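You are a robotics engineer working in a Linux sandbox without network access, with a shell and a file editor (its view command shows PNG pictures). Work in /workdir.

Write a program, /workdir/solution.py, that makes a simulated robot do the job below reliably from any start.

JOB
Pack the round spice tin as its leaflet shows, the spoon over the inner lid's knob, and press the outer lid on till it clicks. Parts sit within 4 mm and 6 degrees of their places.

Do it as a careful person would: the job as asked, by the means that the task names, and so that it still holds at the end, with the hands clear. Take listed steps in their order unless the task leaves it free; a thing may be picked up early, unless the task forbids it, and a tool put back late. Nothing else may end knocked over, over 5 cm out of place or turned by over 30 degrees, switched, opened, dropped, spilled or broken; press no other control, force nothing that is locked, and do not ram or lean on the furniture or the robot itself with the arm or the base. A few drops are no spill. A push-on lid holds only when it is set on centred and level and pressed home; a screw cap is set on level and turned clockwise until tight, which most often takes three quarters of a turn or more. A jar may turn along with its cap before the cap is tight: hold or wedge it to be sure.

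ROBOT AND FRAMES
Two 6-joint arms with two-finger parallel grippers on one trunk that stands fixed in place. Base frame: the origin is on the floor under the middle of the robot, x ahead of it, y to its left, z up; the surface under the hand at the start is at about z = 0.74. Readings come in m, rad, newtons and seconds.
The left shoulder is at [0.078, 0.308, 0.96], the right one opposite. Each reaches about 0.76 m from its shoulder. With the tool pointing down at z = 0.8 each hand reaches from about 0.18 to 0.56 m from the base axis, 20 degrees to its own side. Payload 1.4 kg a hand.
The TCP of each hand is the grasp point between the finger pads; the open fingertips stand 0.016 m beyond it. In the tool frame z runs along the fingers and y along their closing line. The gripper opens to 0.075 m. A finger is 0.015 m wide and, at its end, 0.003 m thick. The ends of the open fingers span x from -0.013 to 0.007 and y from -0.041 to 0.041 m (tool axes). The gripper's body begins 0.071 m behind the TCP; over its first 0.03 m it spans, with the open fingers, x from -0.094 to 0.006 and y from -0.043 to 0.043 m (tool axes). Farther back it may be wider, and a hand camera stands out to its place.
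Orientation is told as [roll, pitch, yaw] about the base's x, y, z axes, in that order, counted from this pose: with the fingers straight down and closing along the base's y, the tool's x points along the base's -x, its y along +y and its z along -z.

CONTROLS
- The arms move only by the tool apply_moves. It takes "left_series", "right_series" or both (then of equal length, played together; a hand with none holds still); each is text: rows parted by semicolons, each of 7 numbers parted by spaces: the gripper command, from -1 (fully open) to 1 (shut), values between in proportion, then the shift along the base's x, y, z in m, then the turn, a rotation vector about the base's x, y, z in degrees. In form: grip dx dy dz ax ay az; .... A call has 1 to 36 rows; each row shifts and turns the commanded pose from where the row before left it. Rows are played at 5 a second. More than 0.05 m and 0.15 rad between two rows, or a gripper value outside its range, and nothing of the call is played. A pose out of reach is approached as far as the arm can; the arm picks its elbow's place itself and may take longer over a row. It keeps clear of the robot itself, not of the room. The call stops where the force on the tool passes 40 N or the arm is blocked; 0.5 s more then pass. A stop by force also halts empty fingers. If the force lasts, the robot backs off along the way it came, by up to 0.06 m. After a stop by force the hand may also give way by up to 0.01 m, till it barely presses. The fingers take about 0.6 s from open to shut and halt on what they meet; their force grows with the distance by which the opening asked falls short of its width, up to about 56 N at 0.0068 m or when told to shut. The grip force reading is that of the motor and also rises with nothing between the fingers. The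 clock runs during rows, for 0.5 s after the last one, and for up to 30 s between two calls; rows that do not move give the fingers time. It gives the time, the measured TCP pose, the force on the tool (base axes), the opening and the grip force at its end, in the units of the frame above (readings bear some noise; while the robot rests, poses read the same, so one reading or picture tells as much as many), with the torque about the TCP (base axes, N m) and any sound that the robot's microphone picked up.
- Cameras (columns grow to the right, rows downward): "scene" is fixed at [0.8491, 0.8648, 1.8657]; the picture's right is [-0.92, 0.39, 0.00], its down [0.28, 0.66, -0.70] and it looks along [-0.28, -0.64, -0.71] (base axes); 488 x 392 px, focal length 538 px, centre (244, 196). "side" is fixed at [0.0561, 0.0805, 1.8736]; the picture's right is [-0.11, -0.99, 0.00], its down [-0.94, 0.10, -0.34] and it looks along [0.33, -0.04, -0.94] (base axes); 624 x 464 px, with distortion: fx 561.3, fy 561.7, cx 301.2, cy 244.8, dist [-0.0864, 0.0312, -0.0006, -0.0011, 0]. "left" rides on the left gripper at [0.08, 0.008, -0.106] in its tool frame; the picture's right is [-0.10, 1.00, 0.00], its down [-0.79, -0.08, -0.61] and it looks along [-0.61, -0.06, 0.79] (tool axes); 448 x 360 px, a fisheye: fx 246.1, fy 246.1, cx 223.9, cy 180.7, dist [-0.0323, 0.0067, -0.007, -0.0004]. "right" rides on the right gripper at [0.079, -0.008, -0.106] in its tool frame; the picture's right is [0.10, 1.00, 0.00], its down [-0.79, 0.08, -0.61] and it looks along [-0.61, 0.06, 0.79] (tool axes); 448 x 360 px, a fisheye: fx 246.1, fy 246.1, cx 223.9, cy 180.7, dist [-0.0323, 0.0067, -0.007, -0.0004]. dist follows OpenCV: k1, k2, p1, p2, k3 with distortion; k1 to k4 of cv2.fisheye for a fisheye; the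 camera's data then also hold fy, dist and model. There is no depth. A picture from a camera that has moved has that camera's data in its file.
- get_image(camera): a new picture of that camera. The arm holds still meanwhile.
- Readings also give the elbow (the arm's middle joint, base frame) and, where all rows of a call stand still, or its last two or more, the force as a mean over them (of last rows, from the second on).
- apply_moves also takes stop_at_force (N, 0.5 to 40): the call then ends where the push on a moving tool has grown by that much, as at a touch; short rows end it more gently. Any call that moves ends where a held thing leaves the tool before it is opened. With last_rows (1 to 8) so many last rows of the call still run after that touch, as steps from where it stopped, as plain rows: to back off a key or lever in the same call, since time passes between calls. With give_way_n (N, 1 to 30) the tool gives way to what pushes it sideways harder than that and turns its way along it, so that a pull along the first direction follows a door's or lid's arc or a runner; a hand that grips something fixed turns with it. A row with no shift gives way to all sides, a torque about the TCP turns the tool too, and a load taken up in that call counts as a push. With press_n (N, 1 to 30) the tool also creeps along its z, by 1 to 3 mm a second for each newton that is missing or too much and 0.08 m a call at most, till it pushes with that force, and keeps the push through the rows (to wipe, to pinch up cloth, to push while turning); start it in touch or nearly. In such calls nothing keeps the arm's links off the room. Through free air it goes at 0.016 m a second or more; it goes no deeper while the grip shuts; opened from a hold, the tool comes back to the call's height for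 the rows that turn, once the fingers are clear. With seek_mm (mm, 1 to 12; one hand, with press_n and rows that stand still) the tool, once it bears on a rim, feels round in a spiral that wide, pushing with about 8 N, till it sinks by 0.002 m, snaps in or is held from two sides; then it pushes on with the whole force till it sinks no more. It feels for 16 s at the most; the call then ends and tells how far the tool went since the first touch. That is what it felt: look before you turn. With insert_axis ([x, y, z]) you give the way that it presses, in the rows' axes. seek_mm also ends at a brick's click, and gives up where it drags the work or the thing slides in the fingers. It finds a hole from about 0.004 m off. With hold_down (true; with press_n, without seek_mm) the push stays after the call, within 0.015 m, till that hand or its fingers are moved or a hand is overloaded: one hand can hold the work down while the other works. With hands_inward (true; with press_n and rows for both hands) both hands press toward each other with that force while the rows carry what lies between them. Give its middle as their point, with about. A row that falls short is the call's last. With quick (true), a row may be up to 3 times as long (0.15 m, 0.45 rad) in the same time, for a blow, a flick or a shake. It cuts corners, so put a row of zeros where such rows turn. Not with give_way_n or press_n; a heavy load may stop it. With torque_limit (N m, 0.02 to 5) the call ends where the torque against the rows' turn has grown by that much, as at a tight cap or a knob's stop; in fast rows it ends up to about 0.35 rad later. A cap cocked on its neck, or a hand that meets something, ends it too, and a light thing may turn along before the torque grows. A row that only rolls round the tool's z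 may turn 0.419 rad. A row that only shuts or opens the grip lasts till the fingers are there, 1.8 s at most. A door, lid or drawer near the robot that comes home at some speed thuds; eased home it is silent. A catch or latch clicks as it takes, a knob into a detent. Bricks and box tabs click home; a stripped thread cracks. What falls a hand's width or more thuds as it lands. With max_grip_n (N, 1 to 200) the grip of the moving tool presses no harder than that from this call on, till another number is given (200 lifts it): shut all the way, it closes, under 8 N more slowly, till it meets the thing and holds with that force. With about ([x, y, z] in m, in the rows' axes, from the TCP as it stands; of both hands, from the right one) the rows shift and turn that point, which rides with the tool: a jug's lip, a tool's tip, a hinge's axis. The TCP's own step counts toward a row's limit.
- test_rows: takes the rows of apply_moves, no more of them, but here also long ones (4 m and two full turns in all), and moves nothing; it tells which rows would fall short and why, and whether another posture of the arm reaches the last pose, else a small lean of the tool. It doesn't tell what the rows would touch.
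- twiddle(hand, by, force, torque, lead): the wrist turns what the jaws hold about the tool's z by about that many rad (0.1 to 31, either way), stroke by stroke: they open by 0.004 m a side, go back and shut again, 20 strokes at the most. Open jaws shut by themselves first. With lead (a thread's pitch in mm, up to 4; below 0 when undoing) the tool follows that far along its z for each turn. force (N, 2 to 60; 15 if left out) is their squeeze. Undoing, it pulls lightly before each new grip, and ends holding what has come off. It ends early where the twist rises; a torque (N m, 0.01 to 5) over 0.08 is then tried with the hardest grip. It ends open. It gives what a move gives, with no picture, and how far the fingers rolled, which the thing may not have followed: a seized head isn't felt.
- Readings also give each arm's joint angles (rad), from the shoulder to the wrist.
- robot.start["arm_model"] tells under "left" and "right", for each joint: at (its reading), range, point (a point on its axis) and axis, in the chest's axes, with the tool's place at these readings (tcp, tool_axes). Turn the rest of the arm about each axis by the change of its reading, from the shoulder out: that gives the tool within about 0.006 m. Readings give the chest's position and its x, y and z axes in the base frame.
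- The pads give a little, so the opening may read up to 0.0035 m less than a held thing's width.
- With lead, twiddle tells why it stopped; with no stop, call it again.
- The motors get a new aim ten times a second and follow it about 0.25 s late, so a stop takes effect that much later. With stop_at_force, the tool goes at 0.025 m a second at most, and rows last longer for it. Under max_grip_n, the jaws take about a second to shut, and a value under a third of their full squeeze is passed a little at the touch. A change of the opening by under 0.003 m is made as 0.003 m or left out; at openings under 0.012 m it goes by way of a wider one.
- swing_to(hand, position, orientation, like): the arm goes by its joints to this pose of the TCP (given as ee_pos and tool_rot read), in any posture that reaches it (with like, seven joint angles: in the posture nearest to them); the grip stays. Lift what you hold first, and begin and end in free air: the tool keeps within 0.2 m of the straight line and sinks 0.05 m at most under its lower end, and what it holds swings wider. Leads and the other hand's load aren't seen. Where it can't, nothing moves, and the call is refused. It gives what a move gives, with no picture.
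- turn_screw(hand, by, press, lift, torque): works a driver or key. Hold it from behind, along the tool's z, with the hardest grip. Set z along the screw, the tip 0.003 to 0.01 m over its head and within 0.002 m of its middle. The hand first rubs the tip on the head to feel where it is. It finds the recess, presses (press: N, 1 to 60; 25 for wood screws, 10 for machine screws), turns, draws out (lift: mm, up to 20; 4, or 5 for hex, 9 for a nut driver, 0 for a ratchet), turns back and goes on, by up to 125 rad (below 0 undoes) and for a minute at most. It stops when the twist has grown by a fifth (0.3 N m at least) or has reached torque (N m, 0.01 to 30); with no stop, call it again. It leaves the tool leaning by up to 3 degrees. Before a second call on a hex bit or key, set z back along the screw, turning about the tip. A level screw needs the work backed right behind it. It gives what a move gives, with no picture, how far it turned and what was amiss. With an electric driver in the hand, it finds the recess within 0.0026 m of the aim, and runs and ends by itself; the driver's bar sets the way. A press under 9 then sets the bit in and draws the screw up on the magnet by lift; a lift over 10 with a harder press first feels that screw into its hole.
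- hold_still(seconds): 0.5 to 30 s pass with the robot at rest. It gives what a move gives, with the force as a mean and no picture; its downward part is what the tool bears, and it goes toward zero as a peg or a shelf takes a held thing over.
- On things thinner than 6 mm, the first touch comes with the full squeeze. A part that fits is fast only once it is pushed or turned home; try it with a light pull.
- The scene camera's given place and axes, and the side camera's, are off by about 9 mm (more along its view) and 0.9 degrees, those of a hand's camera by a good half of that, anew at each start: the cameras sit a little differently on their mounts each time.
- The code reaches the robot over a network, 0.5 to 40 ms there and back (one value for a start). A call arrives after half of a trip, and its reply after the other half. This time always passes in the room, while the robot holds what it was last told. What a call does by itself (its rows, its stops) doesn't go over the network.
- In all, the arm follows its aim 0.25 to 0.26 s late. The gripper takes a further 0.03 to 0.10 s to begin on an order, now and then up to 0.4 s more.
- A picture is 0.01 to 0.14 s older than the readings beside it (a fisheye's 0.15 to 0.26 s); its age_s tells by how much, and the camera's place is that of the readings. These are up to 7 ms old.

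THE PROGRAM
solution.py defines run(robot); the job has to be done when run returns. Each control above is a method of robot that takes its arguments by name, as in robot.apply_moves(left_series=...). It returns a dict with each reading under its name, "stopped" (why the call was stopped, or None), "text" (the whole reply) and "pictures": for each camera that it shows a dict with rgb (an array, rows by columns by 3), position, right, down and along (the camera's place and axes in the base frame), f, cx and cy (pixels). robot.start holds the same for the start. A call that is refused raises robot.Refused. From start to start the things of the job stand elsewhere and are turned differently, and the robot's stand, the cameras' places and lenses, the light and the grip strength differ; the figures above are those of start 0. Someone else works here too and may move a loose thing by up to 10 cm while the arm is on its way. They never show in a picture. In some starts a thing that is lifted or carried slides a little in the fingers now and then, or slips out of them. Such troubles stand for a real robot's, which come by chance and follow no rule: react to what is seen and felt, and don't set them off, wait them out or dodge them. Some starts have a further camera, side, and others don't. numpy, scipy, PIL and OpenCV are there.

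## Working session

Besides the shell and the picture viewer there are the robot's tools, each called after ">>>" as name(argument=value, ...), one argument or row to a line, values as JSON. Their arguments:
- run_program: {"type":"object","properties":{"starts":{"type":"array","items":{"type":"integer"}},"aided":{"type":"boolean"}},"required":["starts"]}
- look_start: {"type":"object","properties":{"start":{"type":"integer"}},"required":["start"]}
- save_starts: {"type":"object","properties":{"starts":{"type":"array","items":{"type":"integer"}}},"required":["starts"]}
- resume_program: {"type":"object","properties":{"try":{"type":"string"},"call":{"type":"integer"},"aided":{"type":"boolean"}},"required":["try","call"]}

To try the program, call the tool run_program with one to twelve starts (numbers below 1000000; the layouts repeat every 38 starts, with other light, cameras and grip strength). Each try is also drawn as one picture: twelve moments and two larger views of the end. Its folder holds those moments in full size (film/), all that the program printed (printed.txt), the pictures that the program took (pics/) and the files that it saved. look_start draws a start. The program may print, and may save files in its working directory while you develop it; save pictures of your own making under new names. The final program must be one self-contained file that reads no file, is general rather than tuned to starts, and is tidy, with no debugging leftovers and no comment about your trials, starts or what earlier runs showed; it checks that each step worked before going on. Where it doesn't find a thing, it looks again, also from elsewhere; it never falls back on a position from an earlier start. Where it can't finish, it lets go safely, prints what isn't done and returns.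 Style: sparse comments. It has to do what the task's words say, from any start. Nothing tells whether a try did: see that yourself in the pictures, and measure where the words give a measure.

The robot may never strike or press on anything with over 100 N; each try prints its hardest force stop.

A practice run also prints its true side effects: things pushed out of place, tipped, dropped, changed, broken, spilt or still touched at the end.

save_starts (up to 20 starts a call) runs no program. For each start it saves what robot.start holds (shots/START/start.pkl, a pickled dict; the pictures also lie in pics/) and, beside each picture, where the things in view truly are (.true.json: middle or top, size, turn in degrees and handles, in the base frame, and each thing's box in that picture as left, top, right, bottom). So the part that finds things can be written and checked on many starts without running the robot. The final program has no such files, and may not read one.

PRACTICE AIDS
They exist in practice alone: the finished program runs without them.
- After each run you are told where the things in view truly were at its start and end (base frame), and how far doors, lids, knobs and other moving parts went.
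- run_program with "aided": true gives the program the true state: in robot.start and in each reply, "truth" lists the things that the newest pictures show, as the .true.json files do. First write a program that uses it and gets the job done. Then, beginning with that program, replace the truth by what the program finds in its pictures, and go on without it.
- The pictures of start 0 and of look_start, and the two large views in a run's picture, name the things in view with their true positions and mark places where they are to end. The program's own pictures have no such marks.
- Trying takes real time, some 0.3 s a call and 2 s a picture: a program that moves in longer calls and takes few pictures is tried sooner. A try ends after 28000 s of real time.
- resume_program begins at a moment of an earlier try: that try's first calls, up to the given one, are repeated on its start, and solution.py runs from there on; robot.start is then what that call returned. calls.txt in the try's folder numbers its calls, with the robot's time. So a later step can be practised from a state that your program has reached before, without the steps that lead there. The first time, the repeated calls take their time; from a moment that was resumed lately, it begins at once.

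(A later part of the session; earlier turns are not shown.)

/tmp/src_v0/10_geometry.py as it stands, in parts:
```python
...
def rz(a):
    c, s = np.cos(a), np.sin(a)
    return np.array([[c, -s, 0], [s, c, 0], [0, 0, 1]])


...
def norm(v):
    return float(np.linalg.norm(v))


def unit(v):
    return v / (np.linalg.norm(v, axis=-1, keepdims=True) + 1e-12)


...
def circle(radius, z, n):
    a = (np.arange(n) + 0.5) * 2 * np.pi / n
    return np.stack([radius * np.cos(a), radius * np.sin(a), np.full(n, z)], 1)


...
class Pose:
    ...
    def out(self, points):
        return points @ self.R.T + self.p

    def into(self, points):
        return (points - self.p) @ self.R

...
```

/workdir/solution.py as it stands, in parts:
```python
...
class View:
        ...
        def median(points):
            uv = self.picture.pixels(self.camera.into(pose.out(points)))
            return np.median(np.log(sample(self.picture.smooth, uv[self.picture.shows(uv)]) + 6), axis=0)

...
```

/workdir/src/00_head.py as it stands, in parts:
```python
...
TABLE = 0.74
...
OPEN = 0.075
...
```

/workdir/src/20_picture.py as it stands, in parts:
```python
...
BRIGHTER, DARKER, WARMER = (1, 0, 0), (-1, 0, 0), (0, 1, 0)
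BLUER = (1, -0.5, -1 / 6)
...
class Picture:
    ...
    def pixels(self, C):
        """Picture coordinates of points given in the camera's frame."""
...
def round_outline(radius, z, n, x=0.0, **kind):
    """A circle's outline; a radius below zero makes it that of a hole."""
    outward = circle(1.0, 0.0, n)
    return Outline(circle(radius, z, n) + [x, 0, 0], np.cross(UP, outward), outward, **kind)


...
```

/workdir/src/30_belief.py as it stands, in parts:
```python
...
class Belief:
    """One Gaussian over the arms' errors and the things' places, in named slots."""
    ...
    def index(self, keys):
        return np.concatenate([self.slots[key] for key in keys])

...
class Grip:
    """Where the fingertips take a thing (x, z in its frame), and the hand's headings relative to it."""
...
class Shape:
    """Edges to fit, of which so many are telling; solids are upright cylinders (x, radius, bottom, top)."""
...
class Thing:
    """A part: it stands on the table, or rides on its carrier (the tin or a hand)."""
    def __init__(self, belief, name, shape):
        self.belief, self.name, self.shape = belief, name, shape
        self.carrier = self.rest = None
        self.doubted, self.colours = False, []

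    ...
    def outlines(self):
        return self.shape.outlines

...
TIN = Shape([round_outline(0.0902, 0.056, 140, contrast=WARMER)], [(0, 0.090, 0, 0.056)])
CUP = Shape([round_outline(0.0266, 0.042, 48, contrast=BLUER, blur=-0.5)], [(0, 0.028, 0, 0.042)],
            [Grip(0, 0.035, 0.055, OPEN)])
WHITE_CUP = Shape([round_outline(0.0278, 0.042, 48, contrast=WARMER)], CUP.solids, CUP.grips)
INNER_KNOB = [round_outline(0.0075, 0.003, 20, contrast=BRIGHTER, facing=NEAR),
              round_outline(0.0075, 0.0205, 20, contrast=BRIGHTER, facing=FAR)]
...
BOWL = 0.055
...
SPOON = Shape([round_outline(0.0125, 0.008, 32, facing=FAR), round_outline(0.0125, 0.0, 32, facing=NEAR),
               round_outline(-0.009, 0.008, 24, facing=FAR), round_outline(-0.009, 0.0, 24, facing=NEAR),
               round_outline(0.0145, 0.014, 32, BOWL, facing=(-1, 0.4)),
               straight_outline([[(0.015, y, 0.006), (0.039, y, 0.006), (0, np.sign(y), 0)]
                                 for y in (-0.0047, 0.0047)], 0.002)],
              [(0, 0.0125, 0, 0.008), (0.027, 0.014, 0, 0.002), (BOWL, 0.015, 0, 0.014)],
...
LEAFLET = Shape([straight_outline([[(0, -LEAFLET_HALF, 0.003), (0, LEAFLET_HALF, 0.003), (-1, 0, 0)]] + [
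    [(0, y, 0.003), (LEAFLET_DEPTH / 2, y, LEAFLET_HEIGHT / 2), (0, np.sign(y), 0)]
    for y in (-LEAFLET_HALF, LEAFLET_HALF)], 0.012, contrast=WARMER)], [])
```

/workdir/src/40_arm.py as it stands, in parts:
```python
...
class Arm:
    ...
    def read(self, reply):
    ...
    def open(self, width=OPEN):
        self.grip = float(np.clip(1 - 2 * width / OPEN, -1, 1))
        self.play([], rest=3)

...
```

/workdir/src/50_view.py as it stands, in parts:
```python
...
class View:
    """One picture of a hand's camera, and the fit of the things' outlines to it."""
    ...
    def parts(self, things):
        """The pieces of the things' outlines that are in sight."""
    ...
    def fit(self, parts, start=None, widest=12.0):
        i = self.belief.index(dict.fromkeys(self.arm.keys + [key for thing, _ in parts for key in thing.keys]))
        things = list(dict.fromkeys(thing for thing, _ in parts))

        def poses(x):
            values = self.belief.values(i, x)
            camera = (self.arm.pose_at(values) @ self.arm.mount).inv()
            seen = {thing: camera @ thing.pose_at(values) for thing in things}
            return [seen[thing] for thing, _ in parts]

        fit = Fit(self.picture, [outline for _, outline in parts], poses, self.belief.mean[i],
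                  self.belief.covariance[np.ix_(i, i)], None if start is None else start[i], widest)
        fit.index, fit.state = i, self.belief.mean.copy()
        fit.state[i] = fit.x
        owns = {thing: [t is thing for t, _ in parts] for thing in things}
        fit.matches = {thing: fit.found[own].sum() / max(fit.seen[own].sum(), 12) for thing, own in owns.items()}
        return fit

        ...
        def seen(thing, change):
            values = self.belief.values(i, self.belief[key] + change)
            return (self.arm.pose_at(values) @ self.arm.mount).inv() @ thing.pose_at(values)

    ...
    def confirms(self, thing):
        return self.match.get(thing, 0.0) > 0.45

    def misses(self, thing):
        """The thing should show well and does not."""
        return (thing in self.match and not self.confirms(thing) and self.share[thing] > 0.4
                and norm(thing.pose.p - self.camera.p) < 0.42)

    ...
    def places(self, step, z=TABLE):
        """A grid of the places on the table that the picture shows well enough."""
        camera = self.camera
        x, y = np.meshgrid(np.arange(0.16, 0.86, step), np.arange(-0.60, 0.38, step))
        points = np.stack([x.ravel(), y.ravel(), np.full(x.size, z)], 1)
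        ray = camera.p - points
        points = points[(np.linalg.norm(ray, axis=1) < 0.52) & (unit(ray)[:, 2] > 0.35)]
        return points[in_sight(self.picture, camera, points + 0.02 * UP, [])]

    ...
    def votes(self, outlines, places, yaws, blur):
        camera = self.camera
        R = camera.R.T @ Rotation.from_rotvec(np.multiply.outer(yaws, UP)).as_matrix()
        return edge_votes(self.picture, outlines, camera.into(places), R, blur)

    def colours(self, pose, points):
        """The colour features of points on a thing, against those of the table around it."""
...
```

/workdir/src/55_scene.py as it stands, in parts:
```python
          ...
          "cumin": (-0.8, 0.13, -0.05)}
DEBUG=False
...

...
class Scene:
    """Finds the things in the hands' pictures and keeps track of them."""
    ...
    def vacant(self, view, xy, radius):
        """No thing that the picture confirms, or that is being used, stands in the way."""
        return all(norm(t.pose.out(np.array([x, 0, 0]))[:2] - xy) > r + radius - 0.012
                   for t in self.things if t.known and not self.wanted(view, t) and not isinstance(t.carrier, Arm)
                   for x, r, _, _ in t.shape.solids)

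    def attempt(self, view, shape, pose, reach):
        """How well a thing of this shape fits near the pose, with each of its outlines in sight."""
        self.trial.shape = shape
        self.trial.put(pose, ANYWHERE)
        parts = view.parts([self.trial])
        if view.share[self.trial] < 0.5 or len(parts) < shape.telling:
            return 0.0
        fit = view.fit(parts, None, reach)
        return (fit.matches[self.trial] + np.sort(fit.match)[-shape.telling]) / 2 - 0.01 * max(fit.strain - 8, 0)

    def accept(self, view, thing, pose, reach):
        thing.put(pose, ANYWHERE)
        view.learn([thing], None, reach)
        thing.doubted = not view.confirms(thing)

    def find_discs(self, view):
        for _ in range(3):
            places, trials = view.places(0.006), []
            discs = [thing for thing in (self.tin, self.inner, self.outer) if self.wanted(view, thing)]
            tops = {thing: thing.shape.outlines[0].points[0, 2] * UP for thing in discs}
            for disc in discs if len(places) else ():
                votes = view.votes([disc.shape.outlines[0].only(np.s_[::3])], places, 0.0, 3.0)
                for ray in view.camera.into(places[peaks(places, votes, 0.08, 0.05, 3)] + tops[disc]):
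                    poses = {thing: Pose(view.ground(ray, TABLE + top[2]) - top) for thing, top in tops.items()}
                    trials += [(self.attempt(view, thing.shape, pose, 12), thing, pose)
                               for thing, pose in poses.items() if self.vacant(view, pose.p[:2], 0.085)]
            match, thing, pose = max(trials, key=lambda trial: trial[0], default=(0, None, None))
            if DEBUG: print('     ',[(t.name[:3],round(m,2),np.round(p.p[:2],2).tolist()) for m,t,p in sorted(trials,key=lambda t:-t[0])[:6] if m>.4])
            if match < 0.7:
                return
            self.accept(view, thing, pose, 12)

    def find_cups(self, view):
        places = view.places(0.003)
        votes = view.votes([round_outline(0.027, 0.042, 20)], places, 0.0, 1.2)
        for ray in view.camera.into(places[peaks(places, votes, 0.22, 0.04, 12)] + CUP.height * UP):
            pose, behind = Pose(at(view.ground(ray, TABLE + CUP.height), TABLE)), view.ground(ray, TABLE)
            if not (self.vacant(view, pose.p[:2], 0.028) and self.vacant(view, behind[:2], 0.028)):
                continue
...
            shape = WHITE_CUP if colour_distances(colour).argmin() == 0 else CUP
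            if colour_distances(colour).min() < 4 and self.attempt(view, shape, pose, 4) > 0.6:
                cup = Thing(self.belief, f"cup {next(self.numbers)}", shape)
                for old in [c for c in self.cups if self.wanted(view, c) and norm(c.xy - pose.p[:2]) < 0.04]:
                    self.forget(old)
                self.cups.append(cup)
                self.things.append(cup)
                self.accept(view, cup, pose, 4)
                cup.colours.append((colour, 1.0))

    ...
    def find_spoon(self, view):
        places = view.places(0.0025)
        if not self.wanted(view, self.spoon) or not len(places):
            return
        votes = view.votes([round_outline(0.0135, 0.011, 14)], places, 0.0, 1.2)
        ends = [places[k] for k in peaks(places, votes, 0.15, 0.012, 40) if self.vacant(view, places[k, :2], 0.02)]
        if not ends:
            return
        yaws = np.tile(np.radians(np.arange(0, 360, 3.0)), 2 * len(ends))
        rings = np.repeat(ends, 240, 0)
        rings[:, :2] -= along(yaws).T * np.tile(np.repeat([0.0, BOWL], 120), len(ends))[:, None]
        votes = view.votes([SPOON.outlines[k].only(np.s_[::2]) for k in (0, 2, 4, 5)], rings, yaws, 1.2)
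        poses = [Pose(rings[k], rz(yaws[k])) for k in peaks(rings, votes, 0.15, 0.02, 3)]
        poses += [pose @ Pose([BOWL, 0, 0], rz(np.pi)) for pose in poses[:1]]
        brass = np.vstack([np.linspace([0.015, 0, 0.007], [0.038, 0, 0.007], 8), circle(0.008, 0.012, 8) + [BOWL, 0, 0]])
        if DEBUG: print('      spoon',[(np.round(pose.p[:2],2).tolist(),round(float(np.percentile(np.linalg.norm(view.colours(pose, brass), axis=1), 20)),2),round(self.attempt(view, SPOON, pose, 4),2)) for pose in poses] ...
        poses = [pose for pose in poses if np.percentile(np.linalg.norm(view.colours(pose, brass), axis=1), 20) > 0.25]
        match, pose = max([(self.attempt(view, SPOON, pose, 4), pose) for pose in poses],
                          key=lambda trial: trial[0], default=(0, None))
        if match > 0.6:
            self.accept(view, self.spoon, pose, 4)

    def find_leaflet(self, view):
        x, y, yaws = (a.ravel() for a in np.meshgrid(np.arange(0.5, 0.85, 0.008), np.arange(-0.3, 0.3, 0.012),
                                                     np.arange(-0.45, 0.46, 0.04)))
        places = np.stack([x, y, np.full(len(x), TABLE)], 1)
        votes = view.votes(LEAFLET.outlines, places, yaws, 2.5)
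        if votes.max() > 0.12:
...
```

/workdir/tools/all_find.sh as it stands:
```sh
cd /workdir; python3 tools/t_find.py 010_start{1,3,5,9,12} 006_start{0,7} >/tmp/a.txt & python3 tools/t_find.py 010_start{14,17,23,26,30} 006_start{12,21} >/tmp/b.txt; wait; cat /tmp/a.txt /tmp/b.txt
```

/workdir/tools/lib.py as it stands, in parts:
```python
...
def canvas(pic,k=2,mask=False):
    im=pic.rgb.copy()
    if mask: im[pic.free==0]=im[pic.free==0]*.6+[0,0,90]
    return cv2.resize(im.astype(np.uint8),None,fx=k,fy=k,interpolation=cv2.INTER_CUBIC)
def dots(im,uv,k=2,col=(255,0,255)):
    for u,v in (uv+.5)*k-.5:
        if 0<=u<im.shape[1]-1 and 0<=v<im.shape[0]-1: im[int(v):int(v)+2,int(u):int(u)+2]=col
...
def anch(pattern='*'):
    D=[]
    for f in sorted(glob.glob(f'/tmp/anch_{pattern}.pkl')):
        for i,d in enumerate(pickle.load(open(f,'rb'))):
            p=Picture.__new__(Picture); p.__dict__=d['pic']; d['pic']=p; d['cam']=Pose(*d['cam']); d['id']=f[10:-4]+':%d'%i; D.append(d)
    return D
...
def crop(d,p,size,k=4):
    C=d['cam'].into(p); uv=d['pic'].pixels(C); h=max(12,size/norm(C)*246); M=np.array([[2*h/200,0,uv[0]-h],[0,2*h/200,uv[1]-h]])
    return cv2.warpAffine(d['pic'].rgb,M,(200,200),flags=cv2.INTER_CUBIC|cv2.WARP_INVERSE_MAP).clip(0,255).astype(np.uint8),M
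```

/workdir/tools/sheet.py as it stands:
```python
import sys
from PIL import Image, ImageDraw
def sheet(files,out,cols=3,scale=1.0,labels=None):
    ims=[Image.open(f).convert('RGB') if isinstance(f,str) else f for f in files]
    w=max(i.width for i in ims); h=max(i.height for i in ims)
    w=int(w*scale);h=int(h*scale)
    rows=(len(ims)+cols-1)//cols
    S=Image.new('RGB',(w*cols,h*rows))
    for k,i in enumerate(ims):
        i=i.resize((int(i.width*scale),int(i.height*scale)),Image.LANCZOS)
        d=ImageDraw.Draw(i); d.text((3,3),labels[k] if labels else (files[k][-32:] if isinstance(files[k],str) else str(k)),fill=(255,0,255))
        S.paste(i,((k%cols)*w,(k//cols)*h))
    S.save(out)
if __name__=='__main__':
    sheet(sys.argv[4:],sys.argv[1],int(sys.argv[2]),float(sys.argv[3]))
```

View /workdir/view/a.png

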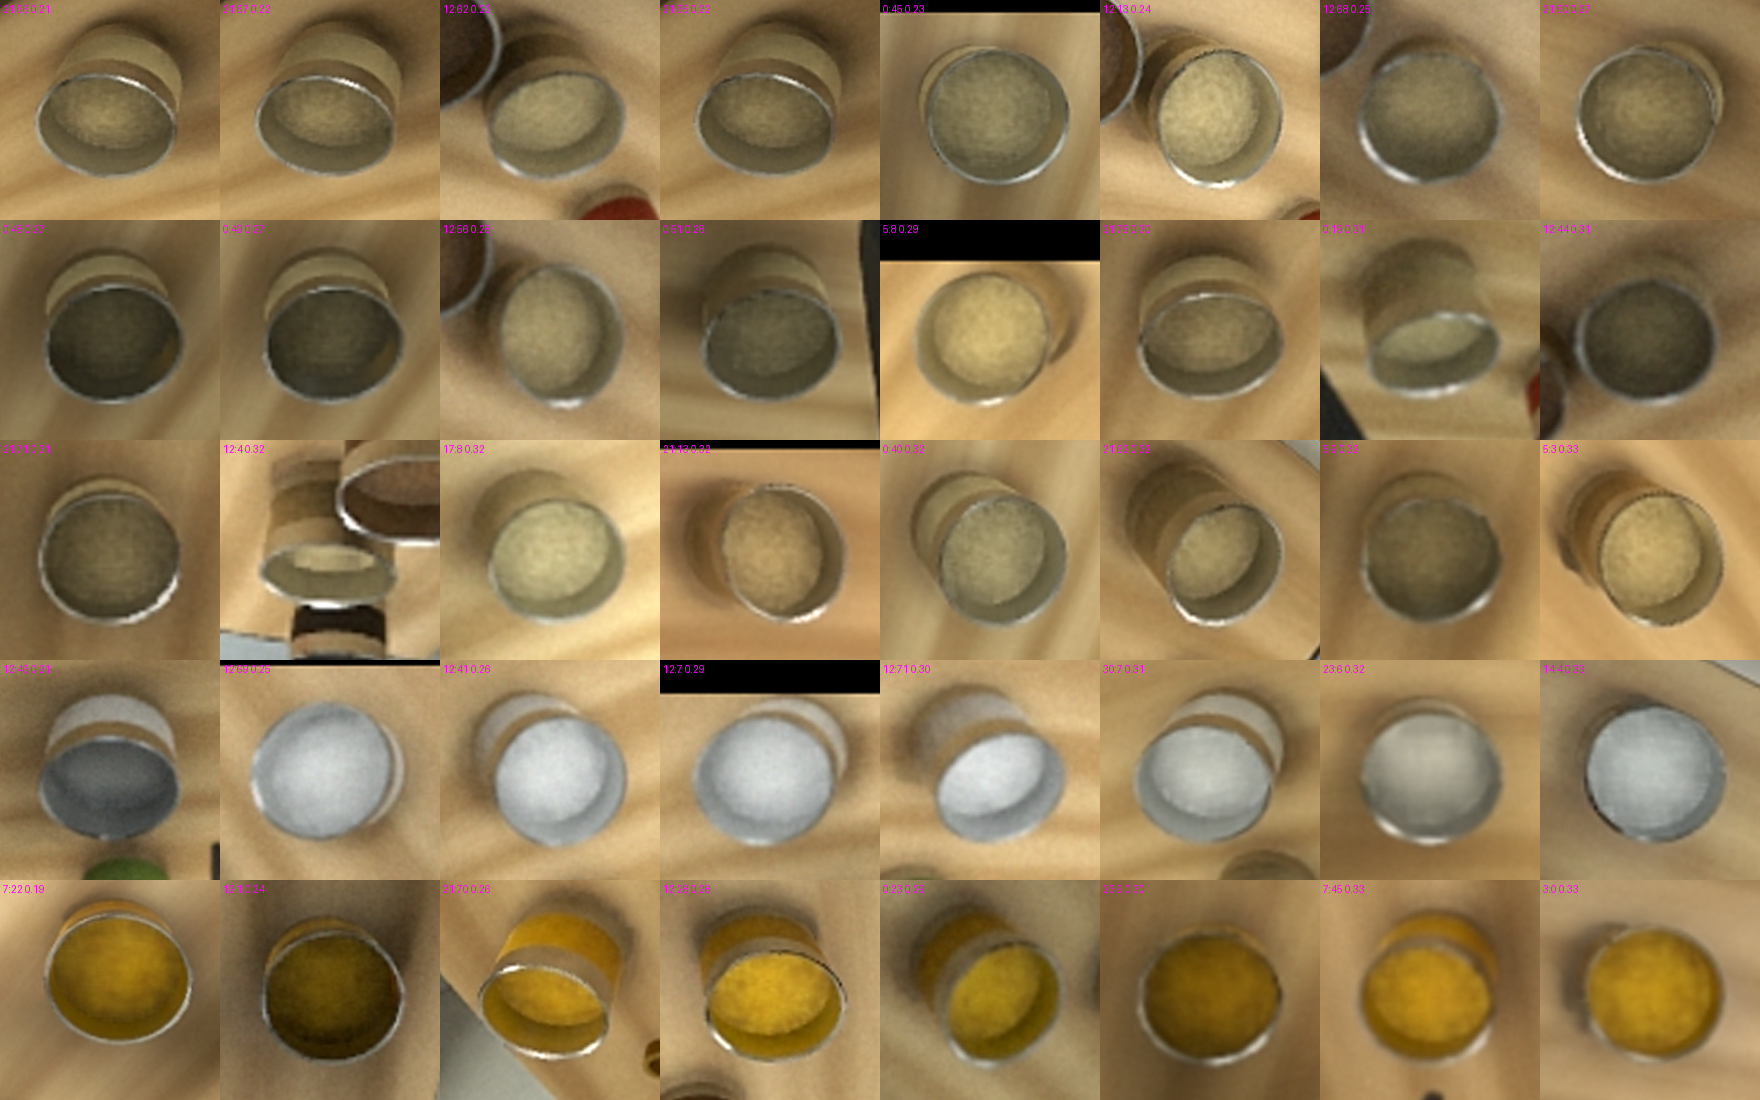

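```bash
cd /workdir && python3 - <<'E'
p='src/30_belief.py'; s=open(p).read()
s=s.replace('''CUP = Shape([round_outline(0.0266, 0.042, 48, contrast=BLUER, blur=-0.5)], [(0, 0.028, 0, 0.042)],
            [Grip(0, 0.035, 0.055, OPEN)])
WHITE_CUP = Shape([round_outline(0.0278, 0.042, 48, contrast=WARMER)], CUP.solids, CUP.grips)
''','''CUP = Shape([round_outline(0.0266, 0.042, 48, contrast=BLUER, blur=-0.5),
             round_outline(0.0278, 0.042, 48, contrast=WARMER, blur=0.3)],
            [(0, 0.028, 0, 0.042)], [Grip(0, 0.035, 0.055, OPEN)])
WHITE_CUP = Shape([round_outline(0.0278, 0.042, 48, contrast=WARMER), round_outline(0.0278, 0.042, 48, contrast=DARKER)],
                  CUP.solids, CUP.grips)
''')
open(p,'w').write(s)
p='src/50_view.py'; s=open(p).read()
s=s.replace('''        owns = {thing: [t is thing for t, _ in parts] for thing in things}
        fit.matches = {thing: fit.found[own].sum() / max(fit.seen[own].sum(), 12) for thing, own in owns.items()}
''','''        fit.matches, fit.weakest, order = {}, {}, np.argsort(-fit.found / (fit.seen + 4))
        for thing in things:
            best = [k for k in order if parts[k][0] is thing][:thing.shape.telling]
            fit.matches[thing] = fit.found[best].sum() / max(fit.seen[best].sum(), 12)
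            fit.weakest[thing] = fit.match[best].min()
''')
s=s.replace("(np.linalg.norm(ray, axis=1) < 0.52) & (unit(ray)[:, 2] > 0.35)","(np.linalg.norm(ray, axis=1) < 0.48) & (unit(ray)[:, 2] > 0.58)")
open(p,'w').write(s)
p='src/55_scene.py'; s=open(p).read()
s=s.replace("np.sort(fit.match)[-shape.telling]","fit.weakest[self.trial]")
s=s.replace("self.attempt(view, shape, pose, 4) > 0.6:","self.attempt(view, shape, pose, 4) > 0.68:")
a=s.index("        poses += [pose @ Pose([BOWL"); b=s.index("    def find_leaflet")
s=s[:a]+'''        poses += [pose @ Pose([BOWL, 0, 0], rz(np.pi)) for pose in poses[:1]]
        match, pose = max([(self.attempt(view, SPOON, pose, 4), pose) for pose in poses if view.shows_spoon(pose)],
                          key=lambda trial: trial[0], default=(0, None))
        if match > 0.55:
            self.accept(view, self.spoon, pose, 4)

'''+s[b:]
s=s.replace("            if DEBUG: print('     ',[(t.name[:3],round(m,2),np.round(p.p[:2],2).tolist()) for m,t,p in sorted(trials,key=lambda t:-t[0])[:6] if m>.4])\n","").replace("DEBUG=False\n","")
open(p,'w').write(s)
open('src/50_view.py','a').write('''
    def shows_spoon(self, pose):
        """Handle and bowl stand out from the table, which shows through the ring."""
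        brass = np.vstack([np.linspace([0.015, 0, 0.007], [0.038, 0, 0.007], 8), circle(0.005, 0.012, 8) + [BOWL, 0, 0]])
        brass, hole = (np.linalg.norm(self.colours(pose, points) * [0.5, 1, 1], axis=1)
                       for points in (brass, circle(0.002, 0.004, 6)))
        return np.percentile(brass, 20) > max(0.2, np.median(hole))
''')
E
bash tools/all_find.sh
```

```text
010_start1 14s missing [] 7 cups; shift [-0.41 -0.1 ] rot -1 res [('spoon', 1.5), ('turmeric', 1.6), ('chilli', 1.5)] yaw -2.1 low ['3cup 4:0.21']
010_start3 13s missing [] 7 cups; shift [ 0.22 -1.04] rot -1 res [('coriander', 1.5)] yaw -0.7 low ['4cumin:0.17', '5cup 4:0.04']
010_start5 11s missing [] 7 cups; shift [ 0.49 -0.8 ] rot 1 res [('turmeric', 1.7)] yaw -1.0 low []
010_start9 12s missing [] 7 cups; shift [-1.2 -1.1] rot -4 res [('pepper', 1.8)] yaw 0.7 low ['5coria:0.23', '6coria:0.37']
010_start12 13s missing [] 7 cups; shift [ 1.06 -1.88] rot 1 res [('spoon', 57.2), ('turmeric', 1.7)] yaw 172.1 low []
006_start0 15s missing ['outer lid', 'chilli', 'pepper'] 5 cups; shift [0.73 1.33] rot 4 res [] yaw -0.3 low []
006_start7 14s missing [] 7 cups; shift [-0.22 -3.02] rot 3 res [('spoon', 1.5)] yaw 1.2 low []
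010_start14 13s missing [] 7 cups; shift [0.38 2.67] rot -1 res [] yaw -0.3 low []
010_start17 10s missing [] 7 cups; shift [-0.36 -1.22] rot 3 res [] yaw 0.3 low []
010_start23 12s missing [] 7 cups; shift [ 0.55 -0.27] rot 2 res [] yaw 0.2 low []
010_start26 10s missing [] 7 cups; shift [-0.56  0.67] rot -1 res [] yaw 0.2 low []
010_start30 13s missing [] 7 cups; shift [-0.5   1.15] rot -0 res [] yaw -0.4 low []
006_start12 15s missing [] 7 cups; shift [ 0.18 -1.38] rot -3 res [('spoon', 2.0)] yaw -129.0 low ['3cumin:0.19', '4cumin:0.04', '5cumin:0.04', '6cup 1:0.02', '10spoon:0.39']
006_start21 15s missing ['outer lid', 'salt'] 6 cups; shift [-0.84 -0.47] rot 2 res [] yaw 0.2 low []
```

```bash
cd /workdir && cat src/55_scene.py && python3 tools/t_find.py 010_start12 006_start12 -v | cut -c1-160 && python3 - <<'E'
from PIL import Image
import sys; sys.path.insert(0,'tools')
from sheet import sheet
def g(n,i): return Image.open(f'/tmp/find_{n}.png').crop((i%4*448,i//4*360,i%4*448+448,i//4*360+360))
L=[('010_start12',0),('006_start12',1),('006_start12',2),('006_start12',3),('006_start12',6),('010_start9',4)]
sheet([g(*l) for l in L],'view/a.png',3,1.3,[str(l) for l in L])
E
```

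```text
# ---------------------------------------------------------------- finding things

# In the leaflet's order, with the colour features against the table.
SPICES = {"salt": (0.2, -0.51, -0.14), "fenugreek": (-0.6, -0.08, 0.67), "chilli": (-0.8, 0.69, -0.92),
          "turmeric": (-0.5, 1.16, 1.0), "pepper": (-1.15, -0.43, -0.16), "coriander": (-0.2, -0.08, 0.05),
          "cumin": (-0.8, 0.13, -0.05)}
COLOUR_SPREAD = np.array([0.25, 0.12, 0.08])


def colour_distances(colour):
    return np.linalg.norm((np.array(list(SPICES.values())) - colour) / COLOUR_SPREAD, axis=1)


class Scene:
    """Finds the things in the hands' pictures and keeps track of them."""

    def __init__(self, robot):
        self.robot, self.belief = robot, Belief()
        self.arms = {hand: Arm(robot, self.belief, hand) for hand in SIDE}
        self.tin, self.inner, self.outer, self.spoon, self.leaflet, self.trial = (
            Thing(self.belief, name, shape) for name, shape in (
                ("tin", TIN), ("inner lid", INNER_LID), ("outer lid", OUTER_LID), ("spoon", SPOON),
                ("leaflet", LEAFLET), ("trial", CUP)))
        self.things, self.cups = [self.tin, self.inner, self.outer, self.spoon], []
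        self.spices, self.numbers = {}, itertools.count(1)

    def look(self, arm, search=False):
        picture = Picture(self.robot.get_image(camera=arm.hand)["pictures"][arm.hand])
        view = View(arm, picture, self.things)
        view.learn(self.things, arm.hand if self.belief.spread(arm.hand)[3:5].max() > 0.03 else None)
        for thing in sorted(self.things, key=lambda t: t is not self.tin):
            if view.misses(thing):
                view.refit(thing, slack(0.004, 0.004, 0.08, 0.08) if thing is arm.load else slack(0.005, yaw=0.1))
            if view.confirms(thing) or view.misses(thing):
                thing.doubted = view.misses(thing)
        if search or any(view.misses(thing) and not thing.carrier for thing in self.things):
            self.find_discs(view)
            self.find_cups(view)
            self.find_spoon(view)
        for cup in self.cups:
            if view.confirms(cup) and view.share[cup] > 0.8 and not cup.carrier:
                cup.colours.append((view.spice_colour(cup.pose), view.match[cup] / norm(cup.pose.p - view.camera.p) ** 2))
        self.name_cups()
        return view

    def wanted(self, view, thing):
        return not thing.carrier and not view.confirms(thing)

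    def vacant(self, view, xy, radius):
        """No thing that the picture confirms, or that is being used, stands in the way."""
        return all(norm(t.pose.out(np.array([x, 0, 0]))[:2] - xy) > r + radius - 0.012
                   for t in self.things if t.known and not self.wanted(view, t) and not isinstance(t.carrier, Arm)
                   for x, r, _, _ in t.shape.solids)

    def attempt(self, view, shape, pose, reach):
        """How well a thing of this shape fits near the pose, with each of its outlines in sight."""
        self.trial.shape = shape
        self.trial.put(pose, ANYWHERE)
        parts = view.parts([self.trial])
        if view.share[self.trial] < 0.5 or len(parts) < shape.telling:
            return 0.0
        fit = view.fit(parts, None, reach)
        return (fit.matches[self.trial] + fit.weakest[self.trial]) / 2 - 0.01 * max(fit.strain - 8, 0)

    def accept(self, view, thing, pose, reach):
        thing.put(pose, ANYWHERE)
        view.learn([thing], None, reach)
        thing.doubted = not view.confirms(thing)

    def find_discs(self, view):
        for _ in range(3):
            places, trials = view.places(0.006), []
            discs = [thing for thing in (self.tin, self.inner, self.outer) if self.wanted(view, thing)]
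            tops = {thing: thing.shape.outlines[0].points[0, 2] * UP for thing in discs}
            for disc in discs if len(places) else ():
                votes = view.votes([disc.shape.outlines[0].only(np.s_[::3])], places, 0.0, 3.0)
                for ray in view.camera.into(places[peaks(places, votes, 0.08, 0.05, 3)] + tops[disc]):
                    poses = {thing: Pose(view.ground(ray, TABLE + top[2]) - top) for thing, top in tops.items()}
                    trials += [(self.attempt(view, thing.shape, pose, 12), thing, pose)
                               for thing, pose in poses.items() if self.vacant(view, pose.p[:2], 0.085)]
            match, thing, pose = max(trials, key=lambda trial: trial[0], default=(0, None, None))
            if match < 0.7:
                return
            self.accept(view, thing, pose, 12)

    def find_cups(self, view):
        places = view.places(0.003)
        votes = view.votes([round_outline(0.027, 0.042, 20)], places, 0.0, 1.2)
        for ray in view.camera.into(places[peaks(places, votes, 0.22, 0.04, 12)] + CUP.height * UP):
            pose, behind = Pose(at(view.ground(ray, TABLE + CUP.height), TABLE)), view.ground(ray, TABLE)
            if not (self.vacant(view, pose.p[:2], 0.028) and self.vacant(view, behind[:2], 0.028)):
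                continue
            colour = view.spice_colour(pose)
            shape = WHITE_CUP if colour_distances(colour).argmin() == 0 else CUP
            if colour_distances(colour).min() < 4 and self.attempt(view, shape, pose, 4) > 0.68:
                cup = Thing(self.belief, f"cup {next(self.numbers)}", shape)
                for old in [c for c in self.cups if self.wanted(view, c) and norm(c.xy - pose.p[:2]) < 0.04]:
                    self.forget(old)
                self.cups.append(cup)
                self.things.append(cup)
                self.accept(view, cup, pose, 4)
                cup.colours.append((colour, 1.0))

    def forget(self, cup):
        self.cups.remove(cup)
        self.things.remove(cup)

    def name_cups(self):
        """Give each spice that is still on the table the cup that suits its colour best."""
        used = {name: cup for name, cup in self.spices.items() if cup.carrier}
        cups = [cup for cup in self.cups if not cup.carrier]
        names = [name for name in SPICES if name not in used]
        cost = np.zeros((len(cups), len(names)))
        for row, cup in zip(cost, cups):
            colours, weights = zip(*cup.colours)
            distance = dict(zip(SPICES, colour_distances(np.average(colours, 0, weights))))
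            row[:] = [min(distance[name], 5) ** 2 + 8 * cup.doubted for name in names]
        self.spices = {**used, **{names[j]: cups[i] for i, j in zip(*linear_sum_assignment(cost)) if cost[i, j] < 25}}
        for cup in cups:
            if cup.doubted and cup not in self.spices.values():
                self.forget(cup)

    def find_spoon(self, view):
        places = view.places(0.0025)
        if not self.wanted(view, self.spoon) or not len(places):
            return
        votes = view.votes([round_outline(0.0135, 0.011, 14)], places, 0.0, 1.2)
        ends = [places[k] for k in peaks(places, votes, 0.15, 0.012, 40) if self.vacant(view, places[k, :2], 0.02)]
        if not ends:
            return
        yaws = np.tile(np.radians(np.arange(0, 360, 3.0)), 2 * len(ends))
        rings = np.repeat(ends, 240, 0)
        rings[:, :2] -= along(yaws).T * np.tile(np.repeat([0.0, BOWL], 120), len(ends))[:, None]
        votes = view.votes([SPOON.outlines[k].only(np.s_[::2]) for k in (0, 2, 4, 5)], rings, yaws, 1.2)
        poses = [Pose(rings[k], rz(yaws[k])) for k in peaks(rings, votes, 0.15, 0.02, 3)]
        poses += [pose @ Pose([BOWL, 0, 0], rz(np.pi)) for pose in poses[:1]]
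        match, pose = max([(self.attempt(view, SPOON, pose, 4), pose) for pose in poses if view.shows_spoon(pose)],
                          key=lambda trial: trial[0], default=(0, None))
        if match > 0.55:
            self.accept(view, self.spoon, pose, 4)

    def find_leaflet(self, view):
        x, y, yaws = (a.ravel() for a in np.meshgrid(np.arange(0.5, 0.85, 0.008), np.arange(-0.3, 0.3, 0.012),
                                                     np.arange(-0.45, 0.46, 0.04)))
        places = np.stack([x, y, np.full(len(x), TABLE)], 1)
        votes = view.votes(LEAFLET.outlines, places, yaws, 2.5)
        if votes.max() > 0.12:
            self.leaflet.put(Pose(places[votes.argmax()], rz(yaws[votes.argmax()])), ANYWHERE)
r 1.5s inner:1.00 tin:0.99 outer:0.89 cumin:1.00 spoon:0.82
r 0.4s tin:0.94 inner:1.00 outer:0.94 spoon:0.82 cumin:1.00 turme:0.92
r 0.4s tin:1.00 outer:0.69
r 0.5s tin:1.00 outer:0.92 cumin:0.98 turme:0.08 salt:0.96 coria:0.73
r 0.4s tin:0.82 inner:1.00 outer:0.99 spoon:0.72 cumin:1.00 turme:0.90 coria:0.94 peppe:1.00
l 1.7s tin:0.79 inner:1.00 outer:0.97 spoon:0.59 cumin:1.00 turme:0.75 salt:1.00 coria:0.90 peppe:1.00 chill:1.00
l 0.7s tin:0.78 inner:1.00 outer:0.96 spoon:0.35 cumin:0.94 turme:0.70 salt:0.90 coria:0.72 peppe:0.42 chill:1.00 fenug:0.81
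l 0.5s tin:0.94 outer:0.88 salt:0.92 fenug:0.96
l 0.6s tin:0.91 inner:1.00 outer:0.93 spoon:0.63 cumin:0.95 turme:0.92 salt:0.98 fenug:0.88
l 0.4s tin:0.80 inner:1.00 outer:0.91 spoon:0.60 cumin:1.00 turme:0.67 salt:1.00 coria:0.86 fenug:0.88
010_start12 8s missing [] 7 cups; shift [ 1.06 -1.88] rot 1 res [('spoon', 57.2), ('turmeric', 1.7)] yaw 172.1 low []
r 0.8s outer:0.96 inner:0.97
r 1.0s tin:1.00 cumin:1.00 turme:1.00 salt:1.00 coria:0.94 spoon:0.83
r 0.5s tin:0.85 inner:1.00 outer:1.00 cumin:0.78 turme:0.96 salt:0.93 coria:0.88
r 0.7s tin:1.00 spoon:0.96 cumin:0.19? turme:0.88 salt:0.85 coria:0.75
r 0.7s tin:1.00 spoon:0.95 cumin:0.04? turme:0.81 salt:0.83 coria:0.73
r 0.6s tin:1.00 spoon:0.90 cumin:0.04? turme:0.81 salt:0.81 coria:0.75
r 0.9s tin:1.00 spoon:0.67 cup 1:0.02? turme:1.00 salt:0.96 coria:0.77 fenug:0.88 cumin:0.94 peppe:1.00
r 0.4s tin:0.50 inner:1.00 outer:0.99 turme:0.85 salt:0.75 coria:0.94 fenug:0.62 cumin:0.98 peppe:0.95
l 1.6s tin:0.62 inner:1.00 outer:0.85 turme:1.00 salt:0.82 coria:0.73 fenug:1.00 cumin:0.96
l 0.6s tin:0.53 salt:0.62 coria:1.00 fenug:0.92 cumin:1.00 peppe:0.94 chill:0.93
l 1.0s inner:0.99 outer:0.79 spoon:0.39? turme:0.81 salt:0.69 coria:1.00 cumin:0.87 peppe:0.98 chill:0.94
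l 0.5s tin:0.86 inner:0.99 outer:0.96 salt:0.90 fenug:0.96
l 0.5s tin:0.87 inner:1.00 outer:0.98 salt:0.85 fenug:0.88
l 0.4s tin:0.89 inner:1.00 outer:0.98 salt:1.00 fenug:0.92
l 0.7s tin:0.98 inner:0.99 spoon:0.67 turme:0.77 salt:0.81 coria:0.96 fenug:0.79 cumin:0.88 peppe:1.00 chill:0.94
l 0.5s tin:0.84 inner:1.00 outer:0.98 salt:0.98 fenug:0.77
006_start12 12s missing [] 7 cups; shift [ 0.18 -1.38] rot -3 res [('spoon', 2.0)] yaw -129.0 low ['3cumin:0.19', '4cumin:0.04', '5cumin:0.04', '6cup 1:0.02', '
```

View /workdir/view/a.png

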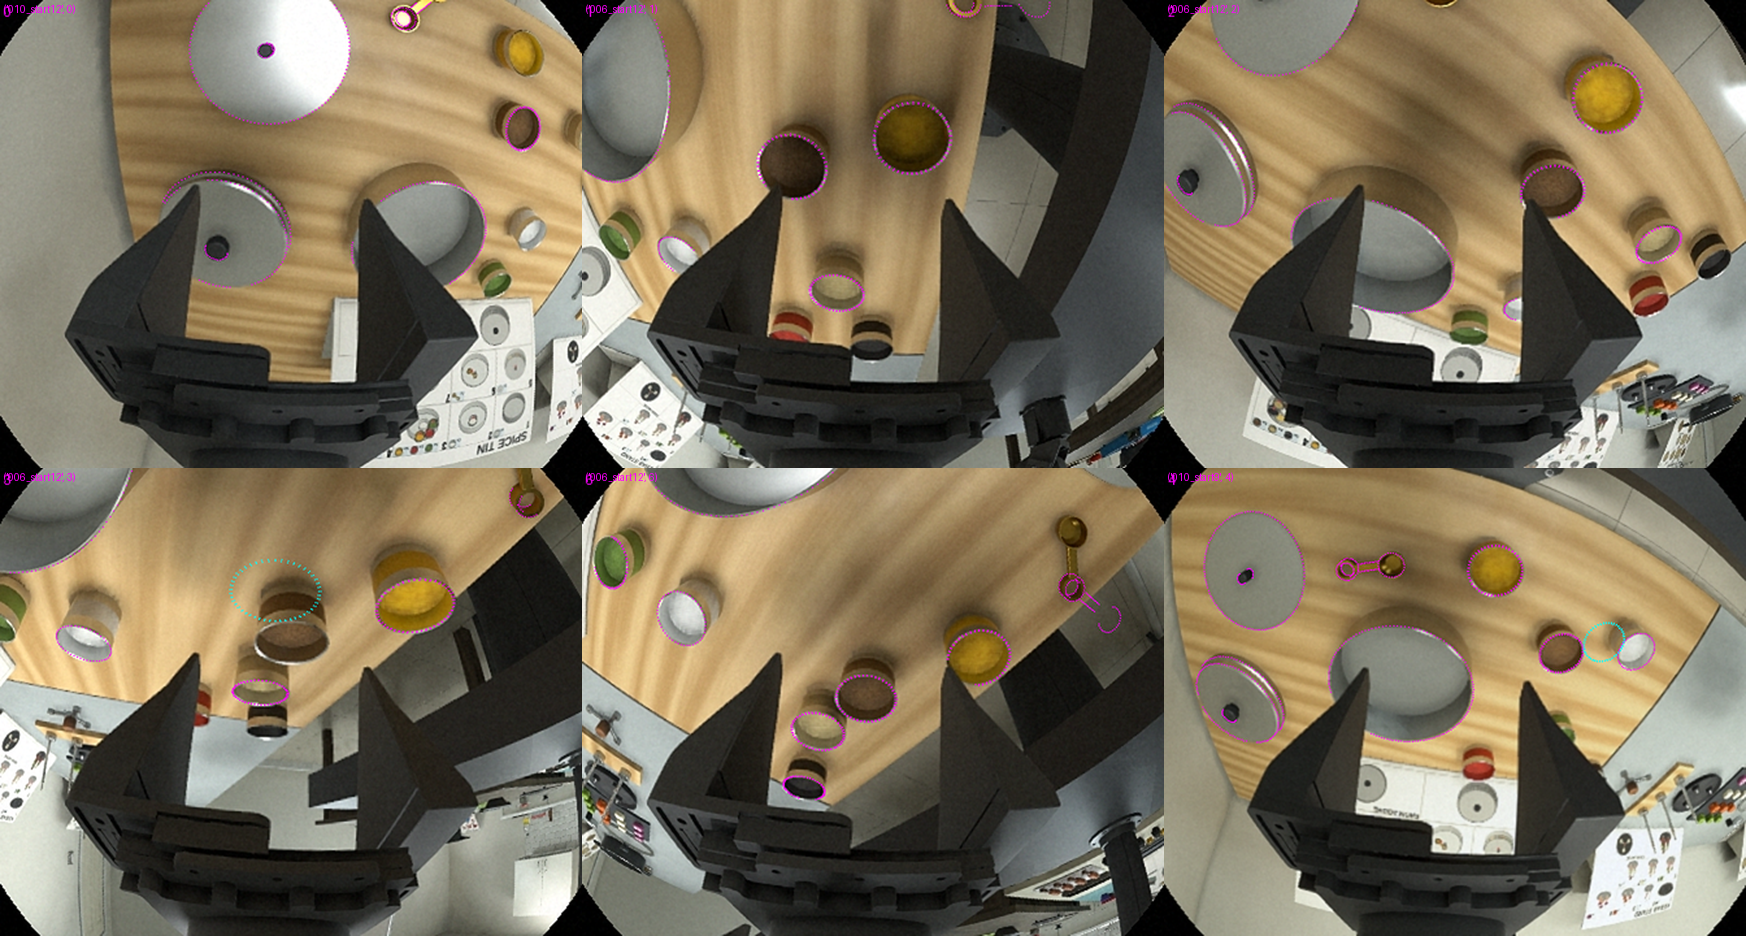

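```bash
cd /workdir && python3 - <<'E'
p='src/55_scene.py'; s=open(p).read()
s=s.replace('''    def attempt(self, view, shape, pose, reach):
        """How well a thing of this shape fits near the pose, with each of its outlines in sight."""''','''    def attempt(self, view, shape, pose, reach, share=0.5):
        """How well a thing of this shape fits near the pose, if that share of it is in sight."""''').replace("view.share[self.trial] < 0.5 or","view.share[self.trial] < share or")
s=s.replace("self.attempt(view, SPOON, pose, 4), pose) for pose in poses if view.shows_spoon(pose)],\n                          key","self.attempt(view, SPOON, pose, 4, 0.92), pose) for pose in poses\n                           if view.shows_spoon(pose)], key")
s=s.replace('''            if not (self.vacant(view, pose.p[:2], 0.028) and self.vacant(view, behind[:2], 0.028)):
                continue
''','''            if not self.vacant(view, pose.p[:2], 0.028):
                continue
            # The foot of a cup behind can look like a rim.
            needed = 0.68 if self.vacant(view, behind[:2], 0.028) else 0.85
''').replace("self.attempt(view, shape, pose, 4) > 0.68:","self.attempt(view, shape, pose, 4, 0.6) > needed:")
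s=s.replace('''                thing.doubted = view.misses(thing)
''','''                thing.doubted = view.misses(thing)
                thing.sightings = 0 if thing.doubted else thing.sightings + 1
''').replace('''        thing.doubted = not view.confirms(thing)
''','''        thing.doubted, thing.sightings = not view.confirms(thing), 1
''')
open(p,'w').write(s)
p='src/30_belief.py'; s=open(p).read()
s=s.replace("self.doubted, self.colours = False, []","self.doubted, self.sightings, self.colours = False, 0, []")
open(p,'w').write(s)
E
bash tools/all_find.sh | cut -c1-230
cat > tools/t_leaf.py <<'E'
from lib import *
D=anch('010*'); ims=[]
for d in D:
    i=int(d['id'].split(':')[1])
    if i not in(0,3,6,8): continue
    S=Scene.__new__(Scene); B=Belief(); S.leaflet=Thing(B,'l',LEAFLET); v=View.__new__(View); v.picture=d['pic']; View.camera=property(lambda s:d['cam'])
    x, y, yaws = (a.ravel() for a in np.meshgrid(np.arange(0.5, 0.85, 0.008), np.arange(-0.3, 0.3, 0.012), np.arange(-0.45, 0.46, 0.04)))
    places = np.stack([x, y, np.full(len(x), TABLE)], 1); t0=time.time(); votes = v.votes(LEAFLET.outlines, places, yaws, 2.5); k=votes.argmax()
    print(d['id'],'%.2f'%votes[k],places[k,:2],'%.2f %.1fs'%(yaws[k],time.time()-t0),end=' | ' if i!=8 else '\n')
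    im=canvas(d['pic']); dots(im,d['pic'].pixels(d['cam'].into(Pose(places[k],rz(yaws[k])).out(LEAFLET.outlines[0].points)))); ims.append(Image.fromarray(im))
sheet(ims[:12],'/workdir/view/a.png',4,.5)
E
python3 tools/t_leaf.py
```

```text
010_start1 12s missing [] 7 cups; shift [-0.41 -0.1 ] rot -1 res [('spoon', 1.5), ('turmeric', 1.6), ('chilli', 1.5)] yaw -2.1 low ['3cup 4:0.21']
010_start3 14s missing [] 7 cups; shift [ 0.22 -1.04] rot -1 res [('coriander', 1.5)] yaw -0.7 low ['4cumin:0.17', '5cup 4:0.04']
010_start5 14s missing [] 7 cups; shift [ 0.49 -0.8 ] rot 1 res [('turmeric', 1.7)] yaw -1.0 low []
010_start9 12s missing [] 7 cups; shift [-1.2 -1.1] rot -4 res [('pepper', 1.8)] yaw 0.7 low ['5coria:0.23', '6coria:0.37']
010_start12 13s missing [] 7 cups; shift [ 1.06 -1.87] rot 1 res [] yaw -0.9 low []
006_start0 16s missing ['outer lid', 'chilli', 'pepper'] 5 cups; shift [0.73 1.33] rot 4 res [] yaw -0.3 low []
006_start7 14s missing [] 7 cups; shift [-0.22 -3.02] rot 3 res [('spoon', 1.5)] yaw 1.2 low []
010_start14 12s missing [] 7 cups; shift [0.38 2.67] rot -1 res [] yaw -0.3 low []
010_start17 11s missing [] 7 cups; shift [-0.65 -1.33] rot 2 res [] yaw 0.3 low []
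010_start23 10s missing [] 7 cups; shift [ 0.55 -0.27] rot 2 res [] yaw 0.2 low []
010_start26 12s missing [] 7 cups; shift [-0.56  0.67] rot -1 res [] yaw 0.2 low []
010_start30 13s missing [] 7 cups; shift [-0.46  1.07] rot 0 res [] yaw -0.4 low []
006_start12 14s missing [] 7 cups; shift [ 0.26 -1.35] rot -3 res [('spoon', 2.0)] yaw 0.4 low ['3cup 1:0.17']
006_start21 18s missing ['outer lid', 'salt'] 6 cups; shift [-0.84 -0.47] rot 2 res [] yaw 0.2 low []
010_start1:0 0.24 [ 0.67 -0.07] -0.17 1.1s | 010_start1:3 0.34 [ 0.67 -0.07] -0.17 0.7s | 010_start1:6 0.36 [ 0.67 -0.07] -0.17 0.8s | 010_start1:8 0.34 [ 0.67 -0.07] -0.17 0.9s
010_start12:0 0.18 [0.69 0.06] 0.07 0.7s | 010_start12:3 0.20 [0.69 0.06] 0.03 0.8s | 010_start12:6 0.16 [0.68 0.18] 0.07 0.9s | 010_start12:8 0.28 [0.69 0.05] 0.07 0.7s
010_start14:0 0.21 [ 0.72 -0.08] -0.17 0.7s | 010_start14:3 0.32 [ 0.72 -0.08] -0.13 0.8s | 010_start14:6 0.31 [ 0.72 -0.08] -0.17 0.7s | 010_start14:8 0.36 [ 0.72 -0.08] -0.17 0.7s
010_start17:0 0.13 [0.76 0.  ] -0.09 0.8s | 010_start17:3 0.33 [0.76 0.  ] -0.13 0.8s | 010_start17:6 0.25 [0.76 0.01] -0.17 0.7s | 010_start17:8 0.31 [0.76 0.  ] -0.13 0.8s
010_start23:0 0.26 [ 0.7  -0.06] -0.09 0.7s | 010_start23:3 0.35 [ 0.7  -0.06] -0.09 0.7s | 010_start23:6 0.35 [ 0.7  -0.06] -0.13 0.8s | 010_start23:8 0.34 [ 0.7  -0.05] -0.13 0.7s
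010_start26:0 0.22 [ 0.68 -0.24] -0.05 0.8s | 010_start26:3 0.34 [ 0.69 -0.14] -0.05 0.8s | 010_start26:6 0.29 [ 0.69 -0.14] -0.05 0.7s | 010_start26:8 0.26 [ 0.69 -0.12] -0.05 0.7s
010_start3:0 0.24 [0.68 0.04] -0.01 0.8s | 010_start3:3 0.10 [0.68 0.05] -0.01 0.7s | 010_start3:6 0.27 [0.68 0.05] -0.05 0.7s | 010_start3:8 0.23 [0.68 0.05] -0.05 0.8s
010_start30:0 0.22 [0.74 0.  ] 0.11 0.7s | 010_start30:3 0.28 [0.74 0.  ] 0.11 0.8s | 010_start30:6 0.24 [0.74 0.  ] 0.15 0.8s | 010_start30:8 0.33 [0.74 0.  ] 0.11 0.8s
010_start5:0 0.32 [ 0.62 -0.06] 0.03 0.9s | 010_start5:3 0.39 [ 0.62 -0.06] 0.03 0.8s | 010_start5:6 0.31 [ 0.62 -0.06] 0.03 0.7s | 010_start5:8 0.35 [ 0.62 -0.06] 0.03 0.9s
010_start9:0 0.31 [0.68 0.  ] 0.07 0.7s | 010_start9:3 0.33 [0.68 0.  ] 0.03 0.8s | 010_start9:6 0.33 [0.68 0.  ] 0.07 0.9s | 010_start9:8 0.30 [0.68 0.  ] 0.07 0.8s
```

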